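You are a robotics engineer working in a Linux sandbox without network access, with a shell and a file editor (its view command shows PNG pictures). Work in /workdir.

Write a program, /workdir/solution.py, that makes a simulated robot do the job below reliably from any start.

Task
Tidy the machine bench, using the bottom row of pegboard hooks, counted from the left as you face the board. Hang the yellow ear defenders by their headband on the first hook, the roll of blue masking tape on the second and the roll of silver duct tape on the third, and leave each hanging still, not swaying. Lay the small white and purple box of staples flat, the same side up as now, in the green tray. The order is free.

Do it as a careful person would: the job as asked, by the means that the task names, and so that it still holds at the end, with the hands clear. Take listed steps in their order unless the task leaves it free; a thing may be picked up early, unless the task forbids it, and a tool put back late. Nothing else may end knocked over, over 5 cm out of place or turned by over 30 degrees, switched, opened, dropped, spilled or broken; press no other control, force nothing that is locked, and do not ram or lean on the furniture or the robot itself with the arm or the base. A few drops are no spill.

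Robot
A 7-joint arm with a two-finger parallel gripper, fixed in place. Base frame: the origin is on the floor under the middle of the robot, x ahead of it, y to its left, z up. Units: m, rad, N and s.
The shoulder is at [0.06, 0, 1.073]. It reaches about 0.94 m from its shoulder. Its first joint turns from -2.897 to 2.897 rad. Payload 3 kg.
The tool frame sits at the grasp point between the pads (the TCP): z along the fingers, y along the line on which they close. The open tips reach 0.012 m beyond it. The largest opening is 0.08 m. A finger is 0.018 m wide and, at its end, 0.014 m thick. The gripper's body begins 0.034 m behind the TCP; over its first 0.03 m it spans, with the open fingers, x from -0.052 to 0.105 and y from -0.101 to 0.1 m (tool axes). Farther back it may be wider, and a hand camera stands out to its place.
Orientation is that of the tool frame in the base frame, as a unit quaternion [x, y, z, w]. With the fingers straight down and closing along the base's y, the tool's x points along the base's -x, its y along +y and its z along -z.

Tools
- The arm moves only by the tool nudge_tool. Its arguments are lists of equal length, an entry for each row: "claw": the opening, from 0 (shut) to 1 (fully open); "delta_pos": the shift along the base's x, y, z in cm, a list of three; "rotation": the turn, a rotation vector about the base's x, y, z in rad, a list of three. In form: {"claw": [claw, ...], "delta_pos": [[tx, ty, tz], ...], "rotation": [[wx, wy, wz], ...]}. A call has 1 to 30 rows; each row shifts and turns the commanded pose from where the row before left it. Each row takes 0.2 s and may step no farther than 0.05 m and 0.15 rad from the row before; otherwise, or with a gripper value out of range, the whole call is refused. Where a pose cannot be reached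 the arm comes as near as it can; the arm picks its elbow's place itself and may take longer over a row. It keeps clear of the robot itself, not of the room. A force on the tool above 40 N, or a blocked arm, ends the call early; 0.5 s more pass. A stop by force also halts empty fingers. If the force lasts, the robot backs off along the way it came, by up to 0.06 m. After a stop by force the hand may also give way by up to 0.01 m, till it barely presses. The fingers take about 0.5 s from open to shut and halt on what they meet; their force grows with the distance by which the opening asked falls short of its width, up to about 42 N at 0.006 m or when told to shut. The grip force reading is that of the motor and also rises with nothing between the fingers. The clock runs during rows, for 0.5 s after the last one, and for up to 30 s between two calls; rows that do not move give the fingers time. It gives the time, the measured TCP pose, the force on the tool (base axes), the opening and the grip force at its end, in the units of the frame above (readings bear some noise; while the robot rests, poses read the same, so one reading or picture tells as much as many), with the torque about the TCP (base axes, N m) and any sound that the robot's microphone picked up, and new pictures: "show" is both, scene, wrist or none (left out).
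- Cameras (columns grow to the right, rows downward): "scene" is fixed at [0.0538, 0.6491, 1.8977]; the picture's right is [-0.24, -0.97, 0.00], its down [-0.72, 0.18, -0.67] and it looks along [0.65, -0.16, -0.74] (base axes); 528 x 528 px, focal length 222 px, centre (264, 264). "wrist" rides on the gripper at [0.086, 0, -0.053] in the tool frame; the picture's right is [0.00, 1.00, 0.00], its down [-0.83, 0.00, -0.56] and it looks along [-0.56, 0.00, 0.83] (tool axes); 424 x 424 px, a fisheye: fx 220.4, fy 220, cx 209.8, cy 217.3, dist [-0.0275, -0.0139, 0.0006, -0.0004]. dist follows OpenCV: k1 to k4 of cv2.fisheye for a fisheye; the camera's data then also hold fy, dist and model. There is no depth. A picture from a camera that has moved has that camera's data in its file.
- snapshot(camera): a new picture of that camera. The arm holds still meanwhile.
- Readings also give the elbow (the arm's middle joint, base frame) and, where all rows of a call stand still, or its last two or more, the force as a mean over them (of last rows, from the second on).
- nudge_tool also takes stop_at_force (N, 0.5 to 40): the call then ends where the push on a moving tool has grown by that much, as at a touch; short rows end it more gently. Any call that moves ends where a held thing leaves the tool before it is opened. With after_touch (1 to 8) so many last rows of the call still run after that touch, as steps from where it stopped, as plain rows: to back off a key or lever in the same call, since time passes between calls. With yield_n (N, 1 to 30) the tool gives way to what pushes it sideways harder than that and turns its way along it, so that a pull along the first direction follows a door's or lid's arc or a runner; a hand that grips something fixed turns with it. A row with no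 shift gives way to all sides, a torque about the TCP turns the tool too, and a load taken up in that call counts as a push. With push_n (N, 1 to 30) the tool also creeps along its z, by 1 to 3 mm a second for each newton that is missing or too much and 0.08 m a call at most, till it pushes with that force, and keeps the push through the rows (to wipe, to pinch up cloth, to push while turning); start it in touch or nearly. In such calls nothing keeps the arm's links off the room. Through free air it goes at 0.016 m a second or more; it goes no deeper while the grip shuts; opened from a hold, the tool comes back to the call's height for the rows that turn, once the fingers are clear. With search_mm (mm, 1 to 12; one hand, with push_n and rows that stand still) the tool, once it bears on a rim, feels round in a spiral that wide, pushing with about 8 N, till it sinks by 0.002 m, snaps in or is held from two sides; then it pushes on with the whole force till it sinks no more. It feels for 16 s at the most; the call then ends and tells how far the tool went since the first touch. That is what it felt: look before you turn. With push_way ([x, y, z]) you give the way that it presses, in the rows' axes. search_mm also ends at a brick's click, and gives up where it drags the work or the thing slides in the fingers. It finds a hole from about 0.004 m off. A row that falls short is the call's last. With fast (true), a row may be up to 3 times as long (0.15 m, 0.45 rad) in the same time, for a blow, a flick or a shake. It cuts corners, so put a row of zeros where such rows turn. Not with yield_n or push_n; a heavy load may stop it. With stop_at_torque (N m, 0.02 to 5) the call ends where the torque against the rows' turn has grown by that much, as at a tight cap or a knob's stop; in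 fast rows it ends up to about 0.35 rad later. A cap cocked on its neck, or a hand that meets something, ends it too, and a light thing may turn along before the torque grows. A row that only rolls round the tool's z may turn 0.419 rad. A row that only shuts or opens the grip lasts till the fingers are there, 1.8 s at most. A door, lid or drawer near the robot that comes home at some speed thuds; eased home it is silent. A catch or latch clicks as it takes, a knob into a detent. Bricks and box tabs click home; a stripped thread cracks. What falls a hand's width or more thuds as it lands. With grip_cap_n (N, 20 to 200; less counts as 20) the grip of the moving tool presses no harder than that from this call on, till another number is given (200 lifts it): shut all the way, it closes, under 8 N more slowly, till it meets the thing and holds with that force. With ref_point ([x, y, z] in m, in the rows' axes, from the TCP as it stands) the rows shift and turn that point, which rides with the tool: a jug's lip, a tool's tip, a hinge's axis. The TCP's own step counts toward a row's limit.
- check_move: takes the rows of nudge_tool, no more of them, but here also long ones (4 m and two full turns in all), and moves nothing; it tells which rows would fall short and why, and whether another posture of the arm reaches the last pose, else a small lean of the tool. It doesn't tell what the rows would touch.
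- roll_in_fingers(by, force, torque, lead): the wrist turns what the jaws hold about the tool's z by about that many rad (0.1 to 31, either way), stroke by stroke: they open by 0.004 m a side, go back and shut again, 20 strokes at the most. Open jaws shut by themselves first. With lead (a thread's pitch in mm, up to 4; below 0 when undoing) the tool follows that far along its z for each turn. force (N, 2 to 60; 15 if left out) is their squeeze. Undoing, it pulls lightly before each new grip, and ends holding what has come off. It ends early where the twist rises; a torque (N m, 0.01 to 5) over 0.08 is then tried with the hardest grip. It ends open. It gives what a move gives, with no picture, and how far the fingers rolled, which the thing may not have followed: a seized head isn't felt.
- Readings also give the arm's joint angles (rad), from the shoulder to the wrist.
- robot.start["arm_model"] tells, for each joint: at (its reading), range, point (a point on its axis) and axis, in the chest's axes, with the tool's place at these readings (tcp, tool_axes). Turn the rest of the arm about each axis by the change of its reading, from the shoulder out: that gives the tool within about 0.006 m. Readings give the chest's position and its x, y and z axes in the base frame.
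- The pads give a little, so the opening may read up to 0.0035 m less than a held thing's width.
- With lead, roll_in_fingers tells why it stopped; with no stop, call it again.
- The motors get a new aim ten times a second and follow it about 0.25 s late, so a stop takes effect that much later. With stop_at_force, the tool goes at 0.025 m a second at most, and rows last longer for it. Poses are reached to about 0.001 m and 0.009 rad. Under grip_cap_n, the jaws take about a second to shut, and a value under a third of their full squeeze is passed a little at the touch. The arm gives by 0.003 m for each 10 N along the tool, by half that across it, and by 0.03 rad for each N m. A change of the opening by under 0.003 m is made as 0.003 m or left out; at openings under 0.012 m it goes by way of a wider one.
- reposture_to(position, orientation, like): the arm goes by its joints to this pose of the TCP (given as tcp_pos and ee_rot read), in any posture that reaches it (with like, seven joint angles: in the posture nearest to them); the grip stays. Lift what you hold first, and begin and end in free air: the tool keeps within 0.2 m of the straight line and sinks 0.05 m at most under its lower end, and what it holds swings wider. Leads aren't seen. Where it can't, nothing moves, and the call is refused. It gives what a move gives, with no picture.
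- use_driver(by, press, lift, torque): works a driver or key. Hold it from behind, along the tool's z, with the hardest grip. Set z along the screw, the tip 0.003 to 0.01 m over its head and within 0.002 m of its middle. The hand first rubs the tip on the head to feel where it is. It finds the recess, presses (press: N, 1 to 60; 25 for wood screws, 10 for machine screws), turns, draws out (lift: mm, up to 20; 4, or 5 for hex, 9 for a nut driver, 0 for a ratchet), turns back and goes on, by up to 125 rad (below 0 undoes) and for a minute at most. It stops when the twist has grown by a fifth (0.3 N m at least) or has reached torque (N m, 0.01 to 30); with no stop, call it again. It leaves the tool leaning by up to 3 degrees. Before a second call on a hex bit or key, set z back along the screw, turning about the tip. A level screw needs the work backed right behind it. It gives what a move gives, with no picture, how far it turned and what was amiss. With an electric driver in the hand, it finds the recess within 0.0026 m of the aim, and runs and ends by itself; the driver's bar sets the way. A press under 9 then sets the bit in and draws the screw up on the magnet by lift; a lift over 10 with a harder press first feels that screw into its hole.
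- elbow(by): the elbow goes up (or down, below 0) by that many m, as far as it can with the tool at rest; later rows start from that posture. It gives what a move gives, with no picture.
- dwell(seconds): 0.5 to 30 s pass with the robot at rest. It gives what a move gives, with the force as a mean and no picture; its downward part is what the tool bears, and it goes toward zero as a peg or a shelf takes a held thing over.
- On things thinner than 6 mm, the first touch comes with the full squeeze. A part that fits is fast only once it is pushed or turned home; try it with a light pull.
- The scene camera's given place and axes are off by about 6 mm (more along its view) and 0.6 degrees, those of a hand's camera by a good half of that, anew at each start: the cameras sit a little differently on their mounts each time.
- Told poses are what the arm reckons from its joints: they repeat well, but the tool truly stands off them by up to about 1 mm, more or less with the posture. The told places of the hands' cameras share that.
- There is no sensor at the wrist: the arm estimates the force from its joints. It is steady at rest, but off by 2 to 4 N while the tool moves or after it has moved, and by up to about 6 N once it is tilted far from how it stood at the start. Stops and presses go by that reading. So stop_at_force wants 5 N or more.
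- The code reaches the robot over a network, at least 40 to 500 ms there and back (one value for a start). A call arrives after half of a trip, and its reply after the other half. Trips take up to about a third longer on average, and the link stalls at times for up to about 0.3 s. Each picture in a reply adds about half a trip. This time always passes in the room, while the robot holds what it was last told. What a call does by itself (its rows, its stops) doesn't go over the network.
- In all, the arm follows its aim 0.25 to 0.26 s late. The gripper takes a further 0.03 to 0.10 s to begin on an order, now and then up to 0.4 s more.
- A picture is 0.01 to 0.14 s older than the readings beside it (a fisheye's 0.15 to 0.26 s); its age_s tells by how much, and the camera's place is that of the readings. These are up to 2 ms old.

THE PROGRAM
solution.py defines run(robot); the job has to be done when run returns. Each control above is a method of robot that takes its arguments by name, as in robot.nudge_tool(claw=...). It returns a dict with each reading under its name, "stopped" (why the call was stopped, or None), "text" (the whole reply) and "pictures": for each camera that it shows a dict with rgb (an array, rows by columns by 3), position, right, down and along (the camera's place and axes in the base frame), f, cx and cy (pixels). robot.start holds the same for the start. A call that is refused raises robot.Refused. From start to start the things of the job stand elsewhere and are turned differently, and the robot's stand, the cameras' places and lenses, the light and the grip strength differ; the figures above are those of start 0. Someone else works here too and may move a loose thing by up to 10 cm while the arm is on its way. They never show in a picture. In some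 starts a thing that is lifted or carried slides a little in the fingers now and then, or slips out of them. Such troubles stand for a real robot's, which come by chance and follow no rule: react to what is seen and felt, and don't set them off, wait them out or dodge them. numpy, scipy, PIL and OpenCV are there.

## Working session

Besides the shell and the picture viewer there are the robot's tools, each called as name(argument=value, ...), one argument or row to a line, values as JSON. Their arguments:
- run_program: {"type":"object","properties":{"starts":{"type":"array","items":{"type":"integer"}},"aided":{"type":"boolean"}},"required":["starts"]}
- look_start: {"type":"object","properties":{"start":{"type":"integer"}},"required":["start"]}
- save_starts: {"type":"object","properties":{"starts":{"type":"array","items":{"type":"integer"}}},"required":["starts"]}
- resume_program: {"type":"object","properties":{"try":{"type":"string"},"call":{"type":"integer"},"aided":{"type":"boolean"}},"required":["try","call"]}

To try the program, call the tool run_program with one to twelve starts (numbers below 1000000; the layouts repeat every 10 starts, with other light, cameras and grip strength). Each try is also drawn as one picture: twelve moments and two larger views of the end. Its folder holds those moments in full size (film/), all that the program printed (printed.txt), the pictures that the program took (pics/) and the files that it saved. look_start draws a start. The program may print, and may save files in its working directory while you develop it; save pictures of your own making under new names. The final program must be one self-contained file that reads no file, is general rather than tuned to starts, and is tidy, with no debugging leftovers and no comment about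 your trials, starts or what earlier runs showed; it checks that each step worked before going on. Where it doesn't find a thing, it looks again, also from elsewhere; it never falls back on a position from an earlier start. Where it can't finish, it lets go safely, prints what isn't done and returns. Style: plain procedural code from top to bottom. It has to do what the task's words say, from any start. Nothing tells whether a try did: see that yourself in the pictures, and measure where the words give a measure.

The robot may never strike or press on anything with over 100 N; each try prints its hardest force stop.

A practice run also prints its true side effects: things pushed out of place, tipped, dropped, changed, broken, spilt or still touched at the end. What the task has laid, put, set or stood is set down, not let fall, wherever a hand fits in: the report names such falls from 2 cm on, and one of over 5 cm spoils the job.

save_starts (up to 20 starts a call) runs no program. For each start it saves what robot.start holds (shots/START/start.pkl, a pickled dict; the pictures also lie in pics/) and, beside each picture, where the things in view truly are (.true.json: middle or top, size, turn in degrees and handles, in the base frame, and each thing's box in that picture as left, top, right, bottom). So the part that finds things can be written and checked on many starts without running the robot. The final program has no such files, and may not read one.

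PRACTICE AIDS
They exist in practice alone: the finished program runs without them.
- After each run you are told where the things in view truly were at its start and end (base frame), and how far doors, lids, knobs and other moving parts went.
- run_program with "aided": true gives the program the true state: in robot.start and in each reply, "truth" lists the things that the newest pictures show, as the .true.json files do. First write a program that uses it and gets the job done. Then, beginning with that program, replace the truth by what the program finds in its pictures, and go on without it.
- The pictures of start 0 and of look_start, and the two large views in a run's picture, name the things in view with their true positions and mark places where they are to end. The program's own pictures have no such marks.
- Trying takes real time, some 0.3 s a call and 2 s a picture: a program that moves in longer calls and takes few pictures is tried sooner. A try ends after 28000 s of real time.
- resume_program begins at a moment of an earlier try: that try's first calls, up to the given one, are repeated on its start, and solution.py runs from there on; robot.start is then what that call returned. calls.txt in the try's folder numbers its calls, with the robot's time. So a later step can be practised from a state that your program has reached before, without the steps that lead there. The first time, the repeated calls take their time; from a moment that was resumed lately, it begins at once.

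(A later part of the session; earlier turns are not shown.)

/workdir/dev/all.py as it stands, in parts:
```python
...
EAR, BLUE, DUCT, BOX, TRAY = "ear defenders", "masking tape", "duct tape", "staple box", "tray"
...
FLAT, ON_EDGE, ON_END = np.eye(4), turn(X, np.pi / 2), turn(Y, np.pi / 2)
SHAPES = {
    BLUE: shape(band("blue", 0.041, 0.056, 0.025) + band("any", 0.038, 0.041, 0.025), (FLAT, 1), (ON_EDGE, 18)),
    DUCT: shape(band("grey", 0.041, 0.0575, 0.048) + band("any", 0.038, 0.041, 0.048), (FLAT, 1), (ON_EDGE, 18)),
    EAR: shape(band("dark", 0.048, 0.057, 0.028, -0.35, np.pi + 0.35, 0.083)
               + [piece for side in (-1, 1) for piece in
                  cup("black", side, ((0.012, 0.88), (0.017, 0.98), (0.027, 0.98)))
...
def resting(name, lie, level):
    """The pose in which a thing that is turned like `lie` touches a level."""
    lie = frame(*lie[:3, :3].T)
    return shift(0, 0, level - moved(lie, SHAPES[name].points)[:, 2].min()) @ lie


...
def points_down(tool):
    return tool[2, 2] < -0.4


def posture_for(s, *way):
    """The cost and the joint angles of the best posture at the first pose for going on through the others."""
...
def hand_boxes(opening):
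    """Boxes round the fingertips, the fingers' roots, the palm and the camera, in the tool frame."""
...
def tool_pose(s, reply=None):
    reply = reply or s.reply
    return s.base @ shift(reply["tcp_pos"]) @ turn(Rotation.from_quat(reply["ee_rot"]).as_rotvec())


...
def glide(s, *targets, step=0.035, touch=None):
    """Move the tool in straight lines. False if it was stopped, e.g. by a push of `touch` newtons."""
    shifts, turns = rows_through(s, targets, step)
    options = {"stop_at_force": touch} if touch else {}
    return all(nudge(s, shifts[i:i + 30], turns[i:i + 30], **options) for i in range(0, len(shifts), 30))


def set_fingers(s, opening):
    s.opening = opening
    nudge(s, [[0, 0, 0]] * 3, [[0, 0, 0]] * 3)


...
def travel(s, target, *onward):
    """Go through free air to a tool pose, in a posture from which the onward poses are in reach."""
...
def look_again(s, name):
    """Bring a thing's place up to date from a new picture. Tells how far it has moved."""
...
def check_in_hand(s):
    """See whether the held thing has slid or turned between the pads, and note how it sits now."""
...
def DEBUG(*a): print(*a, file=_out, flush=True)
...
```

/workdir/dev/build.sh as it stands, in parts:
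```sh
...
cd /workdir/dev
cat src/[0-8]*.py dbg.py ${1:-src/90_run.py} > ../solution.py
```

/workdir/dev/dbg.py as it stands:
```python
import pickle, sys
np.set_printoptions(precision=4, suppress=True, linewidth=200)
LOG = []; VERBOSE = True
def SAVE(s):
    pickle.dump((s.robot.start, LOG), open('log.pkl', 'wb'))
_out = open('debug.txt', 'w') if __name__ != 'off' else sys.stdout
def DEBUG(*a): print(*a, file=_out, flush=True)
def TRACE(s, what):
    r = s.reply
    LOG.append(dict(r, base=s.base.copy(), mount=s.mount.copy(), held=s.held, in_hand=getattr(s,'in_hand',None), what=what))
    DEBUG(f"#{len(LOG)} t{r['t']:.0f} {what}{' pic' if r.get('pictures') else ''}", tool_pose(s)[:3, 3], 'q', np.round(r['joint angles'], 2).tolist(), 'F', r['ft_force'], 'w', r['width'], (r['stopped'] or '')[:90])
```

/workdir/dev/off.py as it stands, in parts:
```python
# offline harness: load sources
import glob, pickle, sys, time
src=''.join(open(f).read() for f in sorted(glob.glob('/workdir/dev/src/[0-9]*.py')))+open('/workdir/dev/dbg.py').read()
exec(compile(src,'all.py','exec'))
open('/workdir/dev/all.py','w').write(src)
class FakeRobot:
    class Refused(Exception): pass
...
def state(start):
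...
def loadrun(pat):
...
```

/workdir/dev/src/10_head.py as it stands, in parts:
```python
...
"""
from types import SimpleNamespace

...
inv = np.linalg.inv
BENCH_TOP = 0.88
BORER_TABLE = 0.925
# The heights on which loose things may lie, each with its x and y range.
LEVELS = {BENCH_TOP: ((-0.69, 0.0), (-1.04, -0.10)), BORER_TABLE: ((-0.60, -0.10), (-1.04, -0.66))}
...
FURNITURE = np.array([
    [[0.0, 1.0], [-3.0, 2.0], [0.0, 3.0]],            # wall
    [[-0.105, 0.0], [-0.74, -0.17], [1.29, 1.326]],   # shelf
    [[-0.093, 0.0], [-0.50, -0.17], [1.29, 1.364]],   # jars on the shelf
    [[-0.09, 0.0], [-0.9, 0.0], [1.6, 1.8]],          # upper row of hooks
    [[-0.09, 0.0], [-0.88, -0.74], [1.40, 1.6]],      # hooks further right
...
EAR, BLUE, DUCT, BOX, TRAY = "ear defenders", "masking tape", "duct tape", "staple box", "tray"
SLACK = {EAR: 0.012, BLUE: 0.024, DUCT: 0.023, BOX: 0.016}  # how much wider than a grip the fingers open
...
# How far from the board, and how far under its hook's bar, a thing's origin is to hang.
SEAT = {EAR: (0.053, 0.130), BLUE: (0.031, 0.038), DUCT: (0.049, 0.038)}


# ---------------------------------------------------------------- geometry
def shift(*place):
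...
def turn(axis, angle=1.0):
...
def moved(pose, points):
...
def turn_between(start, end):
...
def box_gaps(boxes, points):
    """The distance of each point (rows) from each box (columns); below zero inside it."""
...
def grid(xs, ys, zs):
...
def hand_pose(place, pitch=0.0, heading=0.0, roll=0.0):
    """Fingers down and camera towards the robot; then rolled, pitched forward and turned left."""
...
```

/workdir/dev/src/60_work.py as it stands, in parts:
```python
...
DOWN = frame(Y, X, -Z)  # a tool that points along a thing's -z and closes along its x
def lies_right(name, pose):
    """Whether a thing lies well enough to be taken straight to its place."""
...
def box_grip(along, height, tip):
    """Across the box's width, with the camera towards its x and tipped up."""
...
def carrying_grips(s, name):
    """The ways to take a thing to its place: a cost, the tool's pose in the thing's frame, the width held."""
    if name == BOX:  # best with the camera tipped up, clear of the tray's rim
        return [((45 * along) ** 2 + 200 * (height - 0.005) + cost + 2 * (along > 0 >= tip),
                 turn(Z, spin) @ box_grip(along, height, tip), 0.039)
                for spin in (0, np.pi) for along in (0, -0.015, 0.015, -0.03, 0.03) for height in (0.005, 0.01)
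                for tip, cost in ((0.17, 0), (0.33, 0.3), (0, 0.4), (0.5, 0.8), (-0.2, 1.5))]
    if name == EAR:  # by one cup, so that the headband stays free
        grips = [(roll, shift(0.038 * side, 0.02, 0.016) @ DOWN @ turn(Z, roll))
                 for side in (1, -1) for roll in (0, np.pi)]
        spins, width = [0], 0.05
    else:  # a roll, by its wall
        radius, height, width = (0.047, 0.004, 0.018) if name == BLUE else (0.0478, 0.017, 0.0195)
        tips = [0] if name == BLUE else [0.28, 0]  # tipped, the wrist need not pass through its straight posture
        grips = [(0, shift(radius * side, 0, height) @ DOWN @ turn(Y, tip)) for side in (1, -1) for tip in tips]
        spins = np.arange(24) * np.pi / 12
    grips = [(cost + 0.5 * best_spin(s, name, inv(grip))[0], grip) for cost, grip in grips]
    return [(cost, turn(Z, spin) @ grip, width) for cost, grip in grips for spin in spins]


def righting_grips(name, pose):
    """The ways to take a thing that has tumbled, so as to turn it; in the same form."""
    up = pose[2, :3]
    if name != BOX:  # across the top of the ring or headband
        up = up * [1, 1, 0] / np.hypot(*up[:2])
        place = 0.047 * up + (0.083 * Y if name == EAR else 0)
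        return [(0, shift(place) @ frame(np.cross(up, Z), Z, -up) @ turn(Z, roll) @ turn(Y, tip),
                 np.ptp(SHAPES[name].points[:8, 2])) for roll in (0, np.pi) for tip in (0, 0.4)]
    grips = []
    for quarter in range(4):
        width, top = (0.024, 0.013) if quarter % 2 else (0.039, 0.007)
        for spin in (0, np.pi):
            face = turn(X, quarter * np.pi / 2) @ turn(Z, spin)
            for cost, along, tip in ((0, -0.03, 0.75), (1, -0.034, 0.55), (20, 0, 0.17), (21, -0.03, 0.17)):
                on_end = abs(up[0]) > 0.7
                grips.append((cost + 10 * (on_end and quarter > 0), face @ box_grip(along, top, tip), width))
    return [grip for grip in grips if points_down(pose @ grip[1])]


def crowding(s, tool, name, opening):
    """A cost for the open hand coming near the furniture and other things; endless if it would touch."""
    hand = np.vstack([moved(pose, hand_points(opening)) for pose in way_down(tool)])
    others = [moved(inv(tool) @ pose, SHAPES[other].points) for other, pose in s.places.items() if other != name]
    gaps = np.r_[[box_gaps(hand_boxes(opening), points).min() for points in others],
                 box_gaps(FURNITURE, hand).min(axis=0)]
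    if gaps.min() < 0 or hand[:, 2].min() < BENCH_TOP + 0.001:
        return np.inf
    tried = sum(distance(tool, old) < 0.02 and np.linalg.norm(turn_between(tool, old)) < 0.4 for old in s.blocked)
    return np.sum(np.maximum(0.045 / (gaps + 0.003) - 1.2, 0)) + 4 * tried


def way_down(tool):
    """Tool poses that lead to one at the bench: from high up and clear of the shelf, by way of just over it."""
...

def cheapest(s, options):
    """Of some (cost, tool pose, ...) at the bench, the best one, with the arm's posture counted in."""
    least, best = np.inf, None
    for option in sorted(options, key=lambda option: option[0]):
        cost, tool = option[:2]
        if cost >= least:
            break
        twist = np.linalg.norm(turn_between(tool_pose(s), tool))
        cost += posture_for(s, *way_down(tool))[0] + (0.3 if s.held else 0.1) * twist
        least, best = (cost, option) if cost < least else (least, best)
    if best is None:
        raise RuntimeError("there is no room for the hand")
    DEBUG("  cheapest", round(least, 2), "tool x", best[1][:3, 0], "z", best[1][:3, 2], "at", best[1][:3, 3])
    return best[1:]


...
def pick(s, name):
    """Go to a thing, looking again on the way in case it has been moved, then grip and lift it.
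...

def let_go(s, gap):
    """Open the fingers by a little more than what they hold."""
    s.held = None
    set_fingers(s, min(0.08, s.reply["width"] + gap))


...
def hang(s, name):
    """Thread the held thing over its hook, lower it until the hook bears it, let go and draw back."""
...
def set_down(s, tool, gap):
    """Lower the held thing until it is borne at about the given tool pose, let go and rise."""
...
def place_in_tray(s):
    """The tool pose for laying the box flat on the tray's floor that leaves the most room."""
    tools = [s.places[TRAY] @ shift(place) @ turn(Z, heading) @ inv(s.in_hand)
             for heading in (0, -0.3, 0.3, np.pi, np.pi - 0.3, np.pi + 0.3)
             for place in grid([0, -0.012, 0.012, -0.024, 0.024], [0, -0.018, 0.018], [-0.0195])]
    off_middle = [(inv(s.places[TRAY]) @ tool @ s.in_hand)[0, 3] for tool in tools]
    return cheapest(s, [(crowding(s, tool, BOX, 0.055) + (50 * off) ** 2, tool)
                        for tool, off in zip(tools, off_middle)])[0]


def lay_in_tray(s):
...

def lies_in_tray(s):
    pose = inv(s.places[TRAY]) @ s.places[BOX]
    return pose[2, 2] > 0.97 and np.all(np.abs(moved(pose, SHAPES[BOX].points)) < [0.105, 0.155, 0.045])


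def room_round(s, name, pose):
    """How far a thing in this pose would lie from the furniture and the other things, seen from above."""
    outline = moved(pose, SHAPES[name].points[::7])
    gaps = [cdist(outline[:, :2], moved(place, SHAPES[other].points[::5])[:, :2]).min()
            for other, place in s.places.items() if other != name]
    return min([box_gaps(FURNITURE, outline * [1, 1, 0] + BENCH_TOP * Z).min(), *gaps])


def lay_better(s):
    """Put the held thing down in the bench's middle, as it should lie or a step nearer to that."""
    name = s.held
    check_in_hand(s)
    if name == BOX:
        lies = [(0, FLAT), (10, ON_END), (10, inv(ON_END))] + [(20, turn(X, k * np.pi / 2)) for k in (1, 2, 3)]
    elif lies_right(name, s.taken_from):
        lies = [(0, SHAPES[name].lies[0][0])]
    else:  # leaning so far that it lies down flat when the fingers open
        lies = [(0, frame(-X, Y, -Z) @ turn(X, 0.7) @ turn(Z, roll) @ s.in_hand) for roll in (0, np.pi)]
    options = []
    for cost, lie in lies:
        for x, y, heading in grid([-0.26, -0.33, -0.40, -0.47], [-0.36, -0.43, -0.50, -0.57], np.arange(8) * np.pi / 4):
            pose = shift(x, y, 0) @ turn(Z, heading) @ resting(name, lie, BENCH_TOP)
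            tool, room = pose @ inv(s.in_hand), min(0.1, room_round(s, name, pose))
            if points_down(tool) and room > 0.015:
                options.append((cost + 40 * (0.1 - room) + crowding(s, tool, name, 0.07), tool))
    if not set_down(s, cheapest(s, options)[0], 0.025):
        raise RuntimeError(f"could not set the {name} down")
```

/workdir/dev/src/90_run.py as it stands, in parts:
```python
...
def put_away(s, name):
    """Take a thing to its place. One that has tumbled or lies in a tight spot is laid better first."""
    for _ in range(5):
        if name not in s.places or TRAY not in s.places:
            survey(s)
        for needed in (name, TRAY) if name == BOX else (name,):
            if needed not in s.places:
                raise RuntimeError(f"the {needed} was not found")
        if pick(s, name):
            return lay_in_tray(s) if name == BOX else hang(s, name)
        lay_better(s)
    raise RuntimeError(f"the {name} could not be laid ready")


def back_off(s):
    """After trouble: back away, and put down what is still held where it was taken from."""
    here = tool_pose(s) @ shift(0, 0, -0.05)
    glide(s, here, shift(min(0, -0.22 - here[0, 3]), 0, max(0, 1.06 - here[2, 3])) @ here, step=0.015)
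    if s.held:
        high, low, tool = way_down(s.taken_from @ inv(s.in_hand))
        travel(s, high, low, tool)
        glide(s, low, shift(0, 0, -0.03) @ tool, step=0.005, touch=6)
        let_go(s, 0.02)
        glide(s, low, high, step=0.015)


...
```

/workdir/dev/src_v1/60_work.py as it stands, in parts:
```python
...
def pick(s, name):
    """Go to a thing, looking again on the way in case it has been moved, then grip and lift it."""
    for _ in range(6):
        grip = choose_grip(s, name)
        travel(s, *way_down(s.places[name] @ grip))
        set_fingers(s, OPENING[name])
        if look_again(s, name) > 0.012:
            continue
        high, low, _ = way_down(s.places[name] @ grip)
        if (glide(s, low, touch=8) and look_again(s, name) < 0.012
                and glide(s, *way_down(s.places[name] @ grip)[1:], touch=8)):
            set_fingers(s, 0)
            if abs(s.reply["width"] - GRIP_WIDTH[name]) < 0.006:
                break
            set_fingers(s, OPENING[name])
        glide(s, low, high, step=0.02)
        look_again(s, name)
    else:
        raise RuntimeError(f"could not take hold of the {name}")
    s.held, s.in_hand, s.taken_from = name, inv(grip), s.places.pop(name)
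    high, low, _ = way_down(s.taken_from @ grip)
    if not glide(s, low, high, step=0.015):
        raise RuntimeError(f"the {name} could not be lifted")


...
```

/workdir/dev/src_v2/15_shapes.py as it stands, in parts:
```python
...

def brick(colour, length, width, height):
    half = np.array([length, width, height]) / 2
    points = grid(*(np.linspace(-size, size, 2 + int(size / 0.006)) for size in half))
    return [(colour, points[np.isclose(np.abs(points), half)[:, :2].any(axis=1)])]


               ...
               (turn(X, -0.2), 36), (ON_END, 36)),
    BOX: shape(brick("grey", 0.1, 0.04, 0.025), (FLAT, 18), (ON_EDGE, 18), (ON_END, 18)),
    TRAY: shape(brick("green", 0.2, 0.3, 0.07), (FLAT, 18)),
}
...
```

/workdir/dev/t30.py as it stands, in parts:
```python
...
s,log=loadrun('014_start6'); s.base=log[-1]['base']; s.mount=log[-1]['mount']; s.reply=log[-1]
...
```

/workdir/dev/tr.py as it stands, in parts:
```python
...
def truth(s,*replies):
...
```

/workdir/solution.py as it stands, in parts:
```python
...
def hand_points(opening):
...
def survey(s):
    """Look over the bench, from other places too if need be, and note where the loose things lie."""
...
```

```bash
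cd /workdir/dev; cp -r src src_v3; python3 - <<'E'
import re
p='src/60_work.py'; t=open(p).read()
a=t.index('def righting_grips'); b=t.index('def crowding')
t=t[:a]+'''def righting_grips(pose):
    """The ways to take the box when it has tumbled, best at one end and steeply tipped; in the same form."""
    grips, on_end = [], abs(pose[2, 0]) > 0.7
    for quarter in range(4):
        width, top = (0.024, 0.013) if quarter % 2 else (0.039, 0.007)
        for spin in (0, np.pi):
            face = turn(X, quarter * np.pi / 2) @ turn(Z, spin)
            for cost, along, tip in ((0, -0.03, 0.75), (1, -0.034, 0.55), (12, 0, 0.17), (13, -0.03, 0.17)):
                grips.append((cost + 8 * (on_end and quarter > 0), face @ box_grip(along, top, tip), width))
    return [grip for grip in grips if points_down(pose @ grip[1])]


'''+t[b:]
a=t.index('def cheapest'); b=t.index('def let_go')
t=t[:a]+'''def room_round(s, name, pose):
    """How far a thing in this pose would lie from the furniture and the other things, seen from above."""
    outline = moved(pose, SHAPES[name].points[::7])
    gaps = [cdist(outline[:, :2], moved(place, SHAPES[other].points[::5])[:, :2]).min()
            for other, place in s.places.items() if other != name]
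    return min([box_gaps(FURNITURE, outline * [1, 1, 0] + BENCH_TOP * Z).min(), *gaps])


def push_headings(s, name):
    """The best headings, with their costs, for pushing a thing to open bench; broadside if it stands on edge."""
    pose, headings = s.places[name], []
    for heading in np.arange(24) * np.pi / 12:
        way = moved(turn(Z, heading), X)
        rooms = [room_round(s, name, shift(length * way) @ pose) for length in np.linspace(0, PUSH_LENGTH, 5)]
        if min(rooms) > min(rooms[0], 0.01) - 0.002:
            cost = 20 * np.linalg.norm((pose[:3, 3] + PUSH_LENGTH * way)[:2] - BENCH_MIDDLE)
            cost += 60 * max(0, 0.06 - rooms[-1]) + 8 * (np.hypot(*pose[:2, 2]) - abs(way @ pose[:3, 2]))
            headings.append((cost, heading))
    return sorted(headings)[:4]


def pushes(s, name):
    """The ways to push a thing with shut fingers: a cost, the tool's pose, no opening and the tool's shift."""
    outline = moved(s.places[name], SHAPES[name].points)
    bottom, middle, top = outline[:, 2].min(), outline.mean(axis=0), outline[:, 2].max()
    heights = np.arange(bottom + 0.02, top, 0.02)[-2 if top - bottom > 0.09 else 0:]  # a tall one is to tip over
    backs, options = np.arange(-0.05, 0.15, 0.008), []
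    for cost, heading in push_headings(s, name):
        way, across = turn(Z, heading)[:3, :2].T
        for aside, height in grid([0, -0.015, 0.015, -0.035, 0.035], heights, [0])[:, :2]:
            for pitch, roll in grid([0, 0.35, 0.7, -0.4], np.arange(8) * np.pi / 4, [0])[:, :2]:
                tools = [hand_pose([*(middle + aside * across - back * way)[:2], height], pitch, 0, roll) for back in backs]
                gaps = [box_gaps(hand_boxes(0), moved(inv(tool), outline)).min(axis=0) for tool in tools]
                for tool, here, ahead in zip(tools[2:], gaps[2:], gaps):
                    if here.min() > 0.005 and ahead[0] < 0 < ahead[2:].min():  # the fingertips meet it first
                        push = (PUSH_LENGTH + 0.01) * way
                        tight = max(crowding(s, pose, name, 0) for pose in (tool, shift(push) @ tool))
                        options.append((12 + cost + tight + 50 * abs(aside) + abs(pitch), tool, 0, push))
    return options


def cheapest(s, options, limit=np.inf):
    """Of some (cost, tool pose, ...) at the bench, the best one with the arm's posture counted in, or None."""
    best = None
    for option in sorted(options, key=lambda option: option[0]):
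        cost, tool = option[:2]
        if cost >= limit:
            break
        twist = np.linalg.norm(turn_between(tool_pose(s), tool))
        cost += posture_for(s, *way_down(tool))[0] + (0.3 if s.held else 0.1) * twist
        limit, best = (cost, option[1:]) if cost < limit else (limit, best)
    DEBUG("  cheapest", round(limit, 2), best and ("tool x", best[0][:3, 0], "z", best[0][:3, 2], "at", best[0][:3, 3], best[1:]))
    return best


def choose_approach(s, name):
    """The tool's pose in a thing's frame and the fingers' opening; and a push, where there is no good grip."""
    if name != BOX and s.places[name][2, 2] < 0:
        s.places[name] = s.places[name] @ turn(Y, np.pi)  # both sides are alike
    pose = s.places[name]
    grips = carrying_grips(s, name) if lies_right(name, pose) else righting_grips(pose) if name == BOX else []
    options = [(cost + crowding(s, pose @ grip, name, width + SLACK[name]), pose @ grip, width + SLACK[name], None)
               for cost, grip, width in grips]
    best = cheapest(s, options, 14) or cheapest(s, options + pushes(s, name))
    if best is None:
        raise RuntimeError(f"there is no room for the hand at the {name}")
    return inv(pose) @ best[0], *best[1:]


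def approach(s, name):
    """Bring the fingers to a thing, looking again on the way in case it has been moved.

    Returns the tool's pose and the push that is planned from there, if any.
    """
    for _ in range(5):
        grip, opening, push = choose_approach(s, name)
        travel(s, *way_down(s.places[name] @ grip))
        set_fingers(s, opening)
        if look_again(s, name) > 0.012:
            continue
        high, low, _ = way_down(s.places[name] @ grip)
        clear = glide(s, low, touch=8)
        if not clear or look_again(s, name) < 0.012:
            break
        glide(s, high, step=0.02)
        look_again(s, name)
    else:
        raise RuntimeError(f"the {name} was not seen twice in one place")
    _, low, tool = way_down(s.places[name] @ grip)
    if not (clear and glide(s, low, tool, touch=8)):
        s.blocked.append(tool)
        raise RuntimeError(f"the hand met something on its way to the {name}")
    return tool, push


def push_along(s, name, tool, push):
    """Shift the tool, and with it the thing before the fingers, and rise."""
    del s.places[name]
    if not glide(s, shift(push) @ tool, touch=12):
        s.blocked.append(tool)
    high, low, clear = way_down(shift(-0.06 * push) @ tool_pose(s))
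    glide(s, clear, low, high, step=0.015)


def pick_up(s, name, tool):
    """Shut the fingers on the thing between them and lift it."""
    opening = s.opening
    set_fingers(s, 0)
    if abs(s.reply["width"] + SLACK[name] - opening) > 0.006:
        s.blocked.append(tool)
        set_fingers(s, opening)
        raise RuntimeError(f"could not take hold of the {name}")
    s.taken_from = s.places.pop(name)
    s.held, s.in_hand = name, inv(tool) @ s.taken_from
    if not glide(s, *way_down(tool)[1::-1], step=0.015):
        raise RuntimeError(f"the {name} could not be lifted")


'''+t[b:]
t=t.replace('''    return cheapest(s, [(crowding(s, tool, BOX, 0.055) + (50 * off) ** 2, tool)
                        for tool, off in zip(tools, off_middle)])[0]
''','''    best = cheapest(s, [(crowding(s, tool, BOX, 0.055) + (50 * off) ** 2, tool) for tool, off in zip(tools, off_middle)])
    if best is None:
        raise RuntimeError("there is no room for the hand in the tray")
    return best[0]
''')
a=t.index('def room_round',t.index('def lies_in_tray'))
t=t[:a]+'''def turn_box(s):
    """Put the tumbled box down in the bench's middle, as it should lie or a step nearer to that."""
    check_in_hand(s)
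    options = []
    for cost, lie in [(0, FLAT), (10, ON_END), (10, inv(ON_END))] + [(20, turn(X, k * np.pi / 2)) for k in (1, 2, 3)]:
        for x, y, heading in grid([-0.26, -0.33, -0.40, -0.47], [-0.36, -0.43, -0.50, -0.57], np.arange(8) * np.pi / 4):
            pose = shift(x, y, 0) @ turn(Z, heading) @ resting(BOX, lie, BENCH_TOP)
            tool, room = pose @ inv(s.in_hand), min(0.1, room_round(s, BOX, pose))
            if points_down(tool) and room > 0.015:
                options.append((cost + 40 * (0.1 - room) + crowding(s, tool, BOX, 0.07), tool))
    best = cheapest(s, options)
    if best is None or not set_down(s, best[0], 0.025):
        raise RuntimeError("could not turn the staple box")


'''
open(p,'w').write(t)
p='src/10_head.py'; t=open(p).read()
t=t.replace('''BORER_TABLE = 0.925
''','''BENCH_MIDDLE = (-0.37, -0.47)
BORER_TABLE = 0.925
''')
t=t.replace('''DUCT: (0.049, 0.038)}
''','''DUCT: (0.049, 0.038)}
PUSH_LENGTH = 0.1  # how far a thing is pushed out of a tight spot
''')
open(p,'w').write(t)
p='src/90_run.py'; t=open(p).read()
t=t.replace('''    for _ in range(5):
        if name not in s.places or TRAY''','''    for _ in range(6):
        if name not in s.places or TRAY''')
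t=t.replace('''        if pick(s, name):
            return lay_in_tray(s) if name == BOX else hang(s, name)
        lay_better(s)
''','''        tool, push = approach(s, name)
        if push is not None:
            push_along(s, name, tool, push)
            continue
        pick_up(s, name, tool)
        if lies_right(name, s.taken_from):
            return lay_in_tray(s) if name == BOX else hang(s, name)
        turn_box(s)
''')
t=t.replace('''    here = tool_pose(s) @ shift(0, 0, -0.05)
''','''    here = tool_pose(s)
    here = here @ shift(0, 0, -np.clip(0.985 - here[2, 3], 0, 0.07) if points_down(here) else -0.05)
''')
open(p,'w').write(t)
E
cat t30.py t34.py
```

```text
from tr import *
import off; off.DEBUG=lambda *a:None
s,log=loadrun('014_start6'); s.base=log[-1]['base']; s.mount=log[-1]['mount']; s.reply=log[-1]
sh=arm_chain(s,s.reply['joint angles'])[1][0]; print(sh)
# reach of a tool at height z, tipped by `tip` about its y with camera heading h relative to robot direction
for z in (0.897,0.933):
  for tip in (0,0.33,0.5,0.75):
    out=[]
    for h in (0,0.5,1.0,1.57,2.1,-1.0,-1.57):
        near=None
        for d in np.arange(0.34,0.1,-0.02):
            tool=shift(sh[0]+d,sh[1],z)@turn(Z,h)@frame(-X,Y,-Z)@turn(Y,tip)
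            c,q=posture_for(s,*way_down(tool))
            if q is None: break
            near=(round(d,2),round(c,1),round(q[2],1))
        out.append(near)
    print(z,tip,tool[:3,2].round(2),str(out).replace('np.float64',''))
# plan pick + hang/lay for every logged layout, with routes
from tr import *
import off
off.DEBUG=lambda *a:None
def cr(s,a,b):
    try: return clear_route(s,a,b)
    except RuntimeError: return []
for run in sys.argv[1:]:
    s,log=loadrun(run); s.base=log[-1]['base']; s.mount=log[-1]['mount']; s.reply=log[21]
    s.hooks={EAR:np.array([0,-0.075,1.503]),BLUE:np.array([0,-0.329,1.503]),DUCT:np.array([0,-0.5576,1.503])}
    s.places=truth(s,*log[14:22]); print(run)
    def at(q):
        T=inv(s.base)@arm_chain(s,q)[0]; s.reply=dict(s.reply,tcp_pos=T[:3,3],ee_rot=Rotation.from_matrix(T[:3,:3]).as_quat()); s.reply['joint angles']=q
    def go(*way):
        c,end=posture_for(s,*way); start=np.array(s.reply['joint angles'])
        r=cr(s,start,end); at(end); return f'q{end.round(1).tolist()} via{len(r)} {route_gap(s,[start,*r,end]):.3f}'
    for name in (EAR,DUCT,BLUE,BOX):
        t0=time.time(); s.held=None
        grip,width,final=choose_grip(s,name); tool=s.places[name]@grip
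        a=go(*way_down(tool)); s.held,s.in_hand=name,inv(grip); s.places.pop(name)
        if name==BOX: T=place_in_tray(s); b=go(*way_down(T))+str(T[:3,0].round(2))+str([round(box_gaps(FURNITURE[7:],moved(w,hand_points(0.055))).min(),3) for w in way_down(T)])
        else:
            go(shift(np.array([-0.38,-0.45,1.28])-tool[:3,3])@tool) if posture_for(s,shift(np.array([-0.38,-0.45,1.28])-tool[:3,3])@tool)[1] is not None else 0
            b=go(*way_onto_hook(s,name,s.in_hand,best_spin(s,name,s.in_hand)[1]))
        print(' ',name[:4],final,'z',grip[2,2].round(2),a,'|',b.replace('np.float64',''),round(time.time()-t0))
```

```bash
cd /workdir/dev; cat > t37.py <<'E'
# Monte Carlo coverage of the approach planner
from tr import *
import off
off.DEBUG=lambda *a:None
run,name,lie,N=sys.argv[1],{'ear':EAR,'blue':BLUE,'duct':DUCT,'box':BOX}[sys.argv[2]],sys.argv[3],int(sys.argv[4])
s,log=loadrun(run); s.base=log[-1]['base']; s.mount=log[-1]['mount']; s.reply=log[21]
s.hooks={EAR:np.array([0,-0.075,1.503]),BLUE:np.array([0,-0.329,1.503]),DUCT:np.array([0,-0.5576,1.503])}
places=truth(s,*log[14:22]); order=[EAR,DUCT,BLUE,BOX]
places={k:v for k,v in places.items() if k==TRAY or order.index(k)>order.index(name)}
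cg=carrying_grips(s,name); off.carrying_grips=lambda s,n:cg
L={'flat':SHAPES[name].lies[0][0],'edge':ON_EDGE,'end':ON_END,'down':turn(X,np.pi)}[lie]
area=eval(sys.argv[5]) if len(sys.argv)>5 else ((-0.3,0),(-0.72,-0.3))
rng=np.random.default_rng(1); res=[]
while len(res)<N:
    P=shift(rng.uniform(*area[0]),rng.uniform(*area[1]),0)@turn(Z,rng.uniform(0,6.28))@resting(name,L,BENCH_TOP)
    s.places=dict(places)
    if room_round(s,name,P)<0.0 : continue
    s.places[name]=P; t0=time.time()
    try:
        grip,opening,push=choose_approach(s,name); T=s.places[name]@grip; r='grip' if push is None else 'push'
        extra=f'z{T[:3,2].round(2)} rel{(T-P)[:3,3].round(3)} {None if push is None else push.round(2)}'
    except RuntimeError as e: r='none'; extra=''
    res.append(r)
    if r!='grip': print(r,P[:3,3].round(3),'y',P[:2,1].round(2),extra,round(time.time()-t0),flush=True)
print({k:res.count(k) for k in set(res)})
E
(timeout 560 python3 t37.py 017_start25 ear flat 40 > o1.txt 2>&1 &  timeout 560 python3 t37.py 017_start25 ear end 20 > o2.txt 2>&1; wait); cat o1.txt o2.txt
```

```text
{'grip': 40}
push [-0.292 -0.404  0.94 ] y [ 0.24 -0.97] z[ 0.  0. -1.] rel[ 0.054 -0.026  0.04 ] [-0.11 -0.03  0.  ] 18
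push [-0.239 -0.61   0.94 ] y [ 1. -0.] z[ 0. -0. -1.] rel[ 0.051 -0.044  0.04 ] [-0.03  0.11  0.  ] 15
push [-0.216 -0.516  0.94 ] y [0.12 0.99] z[ 0.34  0.   -0.94] rel[0.043 0.039 0.06 ] [-0.11  0.    0.  ] 21
push [-0.217 -0.653  0.94 ] y [0.19 0.98] z[ 0.34  0.   -0.94] rel[0.047 0.016 0.06 ] [-0.1   0.05  0.  ] 25
push [-0.288 -0.498  0.94 ] y [-0.25 -0.97] z[-0. -0. -1.] rel[ 0.03  -0.061  0.04 ] [-0.1   0.05  0.  ] 21
push [-0.147 -0.505  0.94 ] y [1.   0.02] z[ 0.34 -0.   -0.94] rel[0.062 0.04  0.06 ] [-0.06 -0.1   0.  ] 14
push [-0.042 -0.352  0.94 ] y [-0.18 -0.98] z[ 0.64 -0.   -0.76] rel[-0.007  0.071  0.04 ] [-0.   -0.11  0.  ] 16
push [-0.235 -0.451  0.94 ] y [0.94 0.34] z[ 0.  0. -1.] rel[0.037 0.059 0.04 ] [-0.   -0.11  0.  ] 17
push [-0.293 -0.437  0.94 ] y [0.49 0.87] z[-0.  0. -1.] rel[0.064 0.023 0.04 ] [-0.11  0.03  0.  ] 22
push [-0.251 -0.562  0.94 ] y [-0.91 -0.41] z[-0.  0. -1.] rel[-0.024 -0.06   0.04 ] [-0.03  0.11  0.  ] 16
push [-0.268 -0.454  0.94 ] y [-0.68 -0.73] z[-0.  0. -1.] rel[-0.06   0.004  0.04 ] [ 0.08 -0.08  0.  ] 19
none [-0.082 -0.445  0.94 ] y [-0.42 -0.91]  17
push [-0.197 -0.492  0.94 ] y [-0.94  0.33] z[-0. -0. -1.] rel[-0.025  0.058  0.04 ] [-0.03 -0.11  0.  ] 19
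push [-0.278 -0.612  0.94 ] y [1.   0.08] z[-0.  0. -1.] rel[ 0.051 -0.041  0.04 ] [-0.03  0.11  0.  ] 20
push [-0.174 -0.441  0.94 ] y [-0.27 -0.96] z[ 0.34  0.   -0.94] rel[ 0.049 -0.022  0.06 ] [-0.11 -0.03  0.  ] 26
push [-0.19  -0.532  0.94 ] y [-0.74 -0.67] z[-0. -0. -1.] rel[ 0.009 -0.065  0.04 ] [-0.08  0.08  0.  ] 23
push [-0.267 -0.635  0.94 ] y [-0.98 -0.21] z[-0.39  0.   -0.92] rel[-0.025 -0.06   0.04 ] [-0.03  0.11  0.  ] 17
push [-0.093 -0.51   0.94 ] y [-0.47  0.89] z[ 0.34  0.   -0.94] rel[0.    0.063 0.06 ] [-0.1  -0.05  0.  ] 22
push [-0.153 -0.631  0.94 ] y [-0.74  0.67] z[-0.  0. -1.] rel[-0.056 -0.02   0.04 ] [0.06 0.1  0.  ] 24
push [-0.069 -0.499  0.94 ] y [-0.81  0.59] z[ 0.34  0.   -0.94] rel[-0.035  0.069  0.04 ] [-0.08 -0.08  0.  ] 16
{'none': 1, 'push': 19}
```

```bash
cd /workdir/dev; sed -i 's/bottom, middle, top = outline\[:, 2\].min(), outline.mean(axis=0), outline\[:, 2\].max()/bottom, middle, top = outline[:, 2].min(), s.places[name][:3, 3], outline[:, 2].max()/' src/60_work.py
(timeout 570 python3 t37.py 017_start25 ear flat 40 '((-0.13,0),(-0.72,-0.2))' > o1.txt 2>&1 &  timeout 570 python3 t37.py 017_start25 ear end 30 '((-0.15,0),(-0.72,-0.3))' > o2.txt 2>&1; wait); cat o1.txt o2.txt
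```

```text
push [-0.074 -0.656  0.922] y [0.21 0.96] z[ 0.34  0.   -0.94] rel[-0.011 -0.05   0.038] [-0.05  0.1   0.  ] 41
{'grip': 39, 'push': 1}
push [-0.108 -0.516  0.94 ] y [0.12 0.99] z[ 0.34  0.   -0.94] rel[0.047 0.027 0.06 ] [-0.1  -0.05  0.  ] 23
push [-0.108 -0.653  0.94 ] y [0.19 0.98] z[ 0.34  0.   -0.94] rel[ 0.039 -0.04   0.06 ] [-0.1   0.05  0.  ] 23
push [-0.144 -0.498  0.94 ] y [-0.25 -0.97] z[ 0.34 -0.   -0.94] rel[0.054 0.    0.06 ] [-0.11  0.    0.  ] 24
push [-0.141 -0.451  0.94 ] y [0.8 0.6] z[ 0.34 -0.   -0.94] rel[0.016 0.06  0.06 ] [-0.03 -0.11  0.  ] 22
push [-0.125 -0.562  0.94 ] y [-0.91 -0.41] z[ 0.34 -0.   -0.94] rel[ 0.027 -0.047  0.06 ] [-0.05  0.1   0.  ] 21
push [-0.134 -0.454  0.94 ] y [-0.68 -0.73] z[ 0.34 -0.   -0.94] rel[0.054 0.    0.06 ] [-0.11  0.    0.  ] 24
none [-0.041 -0.445  0.94 ] y [-0.42 -0.91]  20
push [-0.099 -0.492  0.94 ] y [-0.94  0.33] z[ 0.34  0.   -0.94] rel[-0.001  0.056  0.06 ] [-0.03 -0.11  0.  ] 19
push [-0.087 -0.441  0.94 ] y [-0.27 -0.96] z[ 0.64  0.   -0.76] rel[0.022 0.053 0.06 ] [-0.1  -0.05  0.  ] 24
push [-0.095 -0.532  0.94 ] y [-0.74 -0.67] z[ 0.34 -0.   -0.94] rel[ 0.028 -0.049  0.06 ] [-0.08  0.08  0.  ] 20
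push [-0.134 -0.635  0.94 ] y [-0.98 -0.21] z[ 0.34  0.   -0.94] rel[ 0.016 -0.06   0.04 ] [-0.03  0.11  0.  ] 18
push [-0.103 -0.589  0.94 ] y [ 0.46 -0.89] z[ 0.34  0.   -0.94] rel[-0.   -0.07  0.04] [0.   0.11 0.  ] 22
push [-0.047 -0.51   0.94 ] y [-0.47  0.89] z[ 0.64  0.   -0.76] rel[-0.003  0.064  0.06 ] [-0.06 -0.1   0.  ] 21
push [-0.077 -0.631  0.94 ] y [-0.74  0.67] z[ 0.34  0.   -0.94] rel[ 0.    -0.062  0.06 ] [0.   0.11 0.  ] 18
push [-0.122 -0.555  0.94 ] y [-0.99  0.11] z[ 0.34  0.   -0.94] rel[ 0.   -0.07  0.04] [0.   0.11 0.  ] 23
push [-0.056 -0.429  0.94 ] y [ 0.13 -0.99] z[ 0.34  0.   -0.94] rel[0.001 0.071 0.04 ] [-0.06 -0.1   0.  ] 15
push [-0.104 -0.554  0.94 ] y [0.37 0.93] z[ 0.34  0.   -0.94] rel[ 0.038 -0.035  0.06 ] [-0.11  0.    0.  ] 19
push [-0.096 -0.451  0.94 ] y [-0.68 -0.73] z[ 0.34 -0.   -0.94] rel[-0.016  0.06   0.06 ] [ 0.03 -0.11  0.  ] 21
push [-0.083 -0.564  0.94 ] y [-0.15 -0.99] z[ 0.64  0.   -0.76] rel[ 0.022 -0.053  0.06 ] [-0.1   0.05  0.  ] 25
push [-0.145 -0.642  0.94 ] y [ 0.89 -0.46] z[ 0.34 -0.   -0.94] rel[ 0.016 -0.06   0.06 ] [-0.03  0.11  0.  ] 20
push [-0.064 -0.653  0.94 ] y [0.3  0.95] z[ 0.64 -0.   -0.76] rel[ 0.028 -0.049  0.06 ] [-0.08  0.08  0.  ] 20
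push [-0.127 -0.506  0.94 ] y [-0.79  0.62] z[ 0.34  0.   -0.94] rel[0.047 0.027 0.06 ] [-0.1  -0.05  0.  ] 17
none [-0.042 -0.604  0.94 ] y [-0.75  0.67]  17
push [-0.143 -0.647  0.94 ] y [-0.93  0.36] z[ 0.34  0.   -0.94] rel[ 0.    -0.054  0.06 ] [0.   0.11 0.  ] 24
none [-0.069 -0.531  0.94 ] y [0.27 0.96]  19
push [-0.132 -0.569  0.94 ] y [-0.55  0.83] z[ 0.34  0.   -0.94] rel[0.052 0.014 0.06 ] [-0.11 -0.03  0.  ] 22
push [-0.06  -0.611  0.94 ] y [-1.   -0.09] z[ 0.34 -0.   -0.94] rel[-0.007 -0.057  0.06 ] [-0.05  0.1   0.  ] 17
push [-0.052 -0.465  0.94 ] y [-0.21  0.98] z[ 0.64 -0.   -0.76] rel[0.    0.126 0.06 ] [-0.   -0.11  0.  ] 7
```

```bash
cd /workdir/dev; python3 - <<'E'
p='src/60_work.py'; t=open(p).read()
a=t.index('def push_headings'); b=t.index('def cheapest')
t=t[:a]+'''def push_ways(s, name):
    """The ways to push a thing to open bench, with their costs and the best first; broadside if it stands on edge."""
    pose, ways = s.places[name], []
    for heading in np.arange(16) * np.pi / 8:
        way = moved(turn(Z, heading), X)
        rooms = [room_round(s, name, shift(length * way) @ pose) for length in np.linspace(0, PUSH_LENGTH, 5)]
        if min(rooms) > min(rooms[0], 0.01) - 0.002:
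            cost = 20 * np.linalg.norm((pose[:3, 3] + PUSH_LENGTH * way)[:2] - BENCH_MIDDLE)
            ways.append((cost + 60 * max(0, 0.06 - rooms[-1]) + 8 * (np.hypot(*pose[:2, 2]) - abs(way @ pose[:3, 2])), way))
    return sorted(ways, key=lambda way: way[0])


def pushing_poses(outline, tool, way):
    """The poses on a line through a tool pose from which the shut fingertips are first to meet an outline."""
    backs = np.arange(-0.05, 0.15, 0.008)
    points = moved(inv(tool), outline) + backs[:, None, None] * (way @ tool[:3, :3])
    gaps = box_gaps(hand_boxes(0), points.reshape(-1, 3)).reshape(len(backs), len(outline), -1).min(axis=1)
    return [shift(-back * way) @ tool for back, here, ahead in zip(backs[2:], gaps[2:], gaps)
            if here.min() > 0.005 and ahead[0] < 0 < ahead[2:].min()]


def pushes(s, name):
    """The ways to push a thing with shut fingers: a cost, the tool's pose, no opening and the tool's shift."""
    outline, options = moved(s.places[name], SHAPES[name].points), []
    bottom, top = outline[:, 2].min(), outline[:, 2].max()
    heights = np.arange(bottom + 0.02, top, 0.02)[-2 if top - bottom > 0.09 else 0:]  # a tall thing is to tip over
    for cost, way in push_ways(s, name):
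        push = (PUSH_LENGTH + 0.01) * way
        for aside, height in product([0, -0.02, 0.02, -0.04, 0.04, -0.08, 0.08], heights):
            place = s.places[name][:2, 3] + aside * np.cross(Z, way)[:2]
            for pitch, roll in product([0, 0.35, 0.7, -0.4], np.arange(8) * np.pi / 4):
                for tool in pushing_poses(outline, hand_pose([*place, height], pitch, 0, roll), way):
                    tight = max(crowding(s, pose, name, 0) for pose in (tool, shift(push) @ tool))
                    options.append((12 + cost + tight + 50 * abs(aside) + abs(pitch), tool, 0, push))
        if sum(option[0] < 20 + cost for option in options) > 50:
            break
    return options


'''+t[b:]
open(p,'w').write(t)
p='src/10_head.py'; t=open(p).read()
t=t.replace('from types import','from itertools import product\nfrom types import')
open(p,'w').write(t)
E
(timeout 570 python3 t37.py 017_start25 blue flat 12 '((-0.69,-0.55),(-0.55,-0.3))' > o1.txt 2>&1 &  timeout 570 python3 t37.py 017_start25 ear end 12 '((-0.08,0),(-0.72,-0.3))' > o2.txt 2>&1; wait); cat o1.txt o2.txt
```

```text
none [-0.686 -0.362  0.892] y [ 0.24 -0.97]  15
none [-0.644 -0.353  0.892] y [-0.94 -0.33]  14
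none [-0.627 -0.516  0.892] y [-0.57 -0.82]  12
push [-0.662 -0.484  0.892] y [ 1. -0.] z[-0.39 -0.   -0.92] rel[0.01  0.    0.008] [0.11 0.   0.  ] 11
none [-0.651 -0.429  0.892] y [0.12 0.99]  14
none [-0.651 -0.51   0.892] y [0.19 0.98]  15
{'push': 1, 'grip': 6, 'none': 5}
push [-0.078 -0.404  0.94 ] y [ 0.24 -0.97] z[ 0.34 -0.   -0.94] rel[0.008 0.072 0.04 ] [-0.04 -0.1   0.  ] 17
push [-0.054 -0.389  0.94 ] y [-0.94 -0.33] z[ 0.34 -0.   -0.94] rel[-0.02   0.062  0.04 ] [-0.   -0.11  0.  ] 16
push [-0.058 -0.516  0.94 ] y [0.12 0.99] z[ 0.64 -0.   -0.76] rel[0.016 0.129 0.06 ] [-0.08 -0.08  0.  ] 33
push [-0.058 -0.653  0.94 ] y [0.19 0.98] z[ 0.64 -0.   -0.76] rel[ 0.024 -0.052  0.06 ] [-0.08  0.08  0.  ] 22
push [-0.077 -0.498  0.94 ] y [-0.25 -0.97] z[ 0.64  0.   -0.76] rel[ 0.014 -0.08   0.06 ] [-0.11  0.    0.  ] 25
push [-0.067 -0.562  0.94 ] y [-0.91 -0.41] z[ 0.34 -0.   -0.94] rel[-0.022 -0.05   0.06 ] [-0.04  0.1   0.  ] 14
push [-0.072 -0.454  0.94 ] y [-0.68 -0.73] z[ 0.34 -0.   -0.94] rel[0.    0.062 0.06 ] [-0.   -0.11  0.  ] 17
push [-0.053 -0.492  0.94 ] y [-0.94  0.33] z[ 0.34  0.   -0.94] rel[-0.052  0.061  0.06 ] [-0.08 -0.08  0.  ] 21
push [-0.046 -0.441  0.94 ] y [-0.27 -0.96] z[ 0.64  0.   -0.76] rel[ 0.014 -0.081  0.06 ] [-0.1  -0.04  0.  ] 41
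push [-0.051 -0.532  0.94 ] y [-0.74 -0.67] z[ 0.34 -0.   -0.94] rel[-0.025 -0.076  0.06 ] [-0.1   0.04  0.  ] 29
push [-0.071 -0.635  0.94 ] y [-0.98 -0.21] z[ 0.34  0.   -0.94] rel[-0.016 -0.065  0.04 ] [-0.04  0.1   0.  ] 32
push [-0.065 -0.555  0.94 ] y [-0.99  0.11] z[ 0.64 -0.   -0.76] rel[ 0.002 -0.058  0.06 ] [-0.04  0.1   0.  ] 15
{'push': 12}
```

```bash
cd /workdir/dev; python3 - <<'E'
p='src/60_work.py'; t=open(p).read()
t=t.replace('''        tips = [0] if name == BLUE else [0.28, 0]  # tipped, the wrist need not pass through its straight posture
        grips = [(0, shift(radius * side, 0, height) @ DOWN @ turn(Y, tip)) for side in (1, -1) for tip in tips]
''','''        # A little tipped, the wrist need not pass through its straight posture; more, it reaches nearer the robot.
        grips = [(4 * (tip > 0.3), shift(radius * side, 0, height) @ DOWN @ turn(Y, tip))
                 for side in (1, -1) for tip in ((0, 0.45) if name == BLUE else (0.28, 0, 0.45))]
''')
t=t.replace("product([0, 0.35, 0.7, -0.4], np","product([0, 0.35, 0.7, -0.4, -0.75], np")
open(p,'w').write(t)
E
(timeout 570 python3 t37.py 017_start25 blue flat 16 '((-0.69,-0.55),(-0.55,-0.3))' > o1.txt 2>&1 &  timeout 570 python3 t37.py 017_start25 box down 40 '((-0.6,-0.1),(-0.72,-0.12))' > o2.txt 2>&1; wait); cat o1.txt o2.txt
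```

```text
none [-0.684 -0.418  0.892] y [-0.25 -0.97]  14
none [-0.681 -0.39   0.892] y [0.8 0.6]  12
{'none': 2, 'grip': 14}
push [-0.586 -0.268  0.892] y [-0.24  0.97] z[-0. -0. -1.] rel[-0.039  0.042  0.008] [ 0.04 -0.1   0.  ] 9
push [-0.373 -0.64   0.892] y [0.57 0.82] z[ 0.  0. -1.] rel[-0.062  0.04   0.008] [0.11 0.   0.  ] 13
push [-0.462 -0.624  0.892] y [-0.19 -0.98] z[ 0.  0. -1.] rel[-0.07   0.02   0.008] [0.11 0.   0.  ] 19
push [-0.24  -0.219  0.892] y [0.98 0.2 ] z[-0. -0. -1.] rel[-0.001 -0.002  0.008] [-0.04 -0.1   0.  ] 14
push [-0.118 -0.63   0.892] y [0.11 0.99] z[ 0.34 -0.   -0.94] rel[-0.001  0.001  0.008] [-0.08  0.08  0.  ] 9
push [-0.545 -0.598  0.892] y [0.98 0.21] z[-0. -0. -1.] rel[-0.044  0.013  0.008] [0.08 0.08 0.  ] 25
{'push': 6, 'grip': 34}
```

```bash
cd /workdir/dev; python3 - <<'E'
p='src/15_shapes.py'; t=open(p).read()
t=t.replace('''def brick(colour, length, width, height):
    half = np.array([length, width, height]) / 2
    points = grid(*(np.linspace(-size, size, 2 + int(size / 0.006)) for size in half))
    return [(colour, points[np.isclose(np.abs(points), half)[:, :2].any(axis=1)])]
''','''def brick(colour, length, width, height, faces):
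    """Points on the faces of a brick that lie across its first two or all three axes."""
    half = np.array([length, width, height]) / 2
    points = grid(*(np.linspace(-size, size, 2 + int(size / 0.006)) for size in half))
    return [(colour, points[np.isclose(np.abs(points), half)[:, :faces].any(axis=1)])]
''').replace('0.04, 0.025), (FLAT','0.04, 0.025, 3), (FLAT').replace('0.3, 0.07), (FLAT','0.3, 0.07, 2), (FLAT')
open(p,'w').write(t)
E
cat > d_scatter_tail.py <<'E'


_find_hooks = find_hooks
def find_hooks(s):
    """dev: drop things in odd poses first"""
    s.hooks = _find_hooks(s)
    rng = np.random.default_rng(int(s.robot.start['pictures']['wrist']['rgb'].sum()))
    survey(s)
    for name in SCATTER:
        try:
            tool, push = approach(s, name)
            pick_up(s, name, tool)
            for _ in range(200):
                area = {EAR: ((-0.3, -0.14), (-0.62, -0.42))}.get(name, ((-0.5, -0.2), (-0.62, -0.33)))
                tilt = rng.uniform(0.5, 1.3) if name != BOX else rng.uniform(0.9, 1.5)
                a = rng.uniform(0, 6.28)
                place = [rng.uniform(*area[0]), rng.uniform(*area[1]), rng.uniform(0.98, 1.1)]
                P = shift(place) @ turn(Z, rng.uniform(0, 6.28)) @ turn([np.cos(a), np.sin(a), 0], tilt)
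                T = P @ inv(s.in_hand)
                hand = moved(T, hand_points(0.08))
                if box_gaps(FURNITURE, hand).min() < 0.02 or hand[:, 2].min() < 0.985 or room_round(s, name, P) < 0.03 or T[2, 2] > -0.1: continue
                if posture_for(s, T)[0] < 1.5: break
            travel(s, T)
            s.held = None
            set_fingers(s, 0.08)
            DEBUG("SCATTERED", name, P[:3, 3])
            glide(s, shift(-0.03, 0, 0.05) @ T)
        except (RuntimeError, s.robot.Refused) as trouble:
            DEBUG("scatter trouble", trouble)
            back_off(s)
        s.undisturbed = False
        survey(s)
    s.places = {}
    return s.hooks
E
(cat src/90_run.py; echo; echo 'SCATTER = [EAR, BOX]'; cat d_scatter_tail.py) > d_scatter.py; ./build.sh d_scatter.py; python3 -c "import ast;ast.parse(open('../solution.py').read())"
```

```text
(no output)
```

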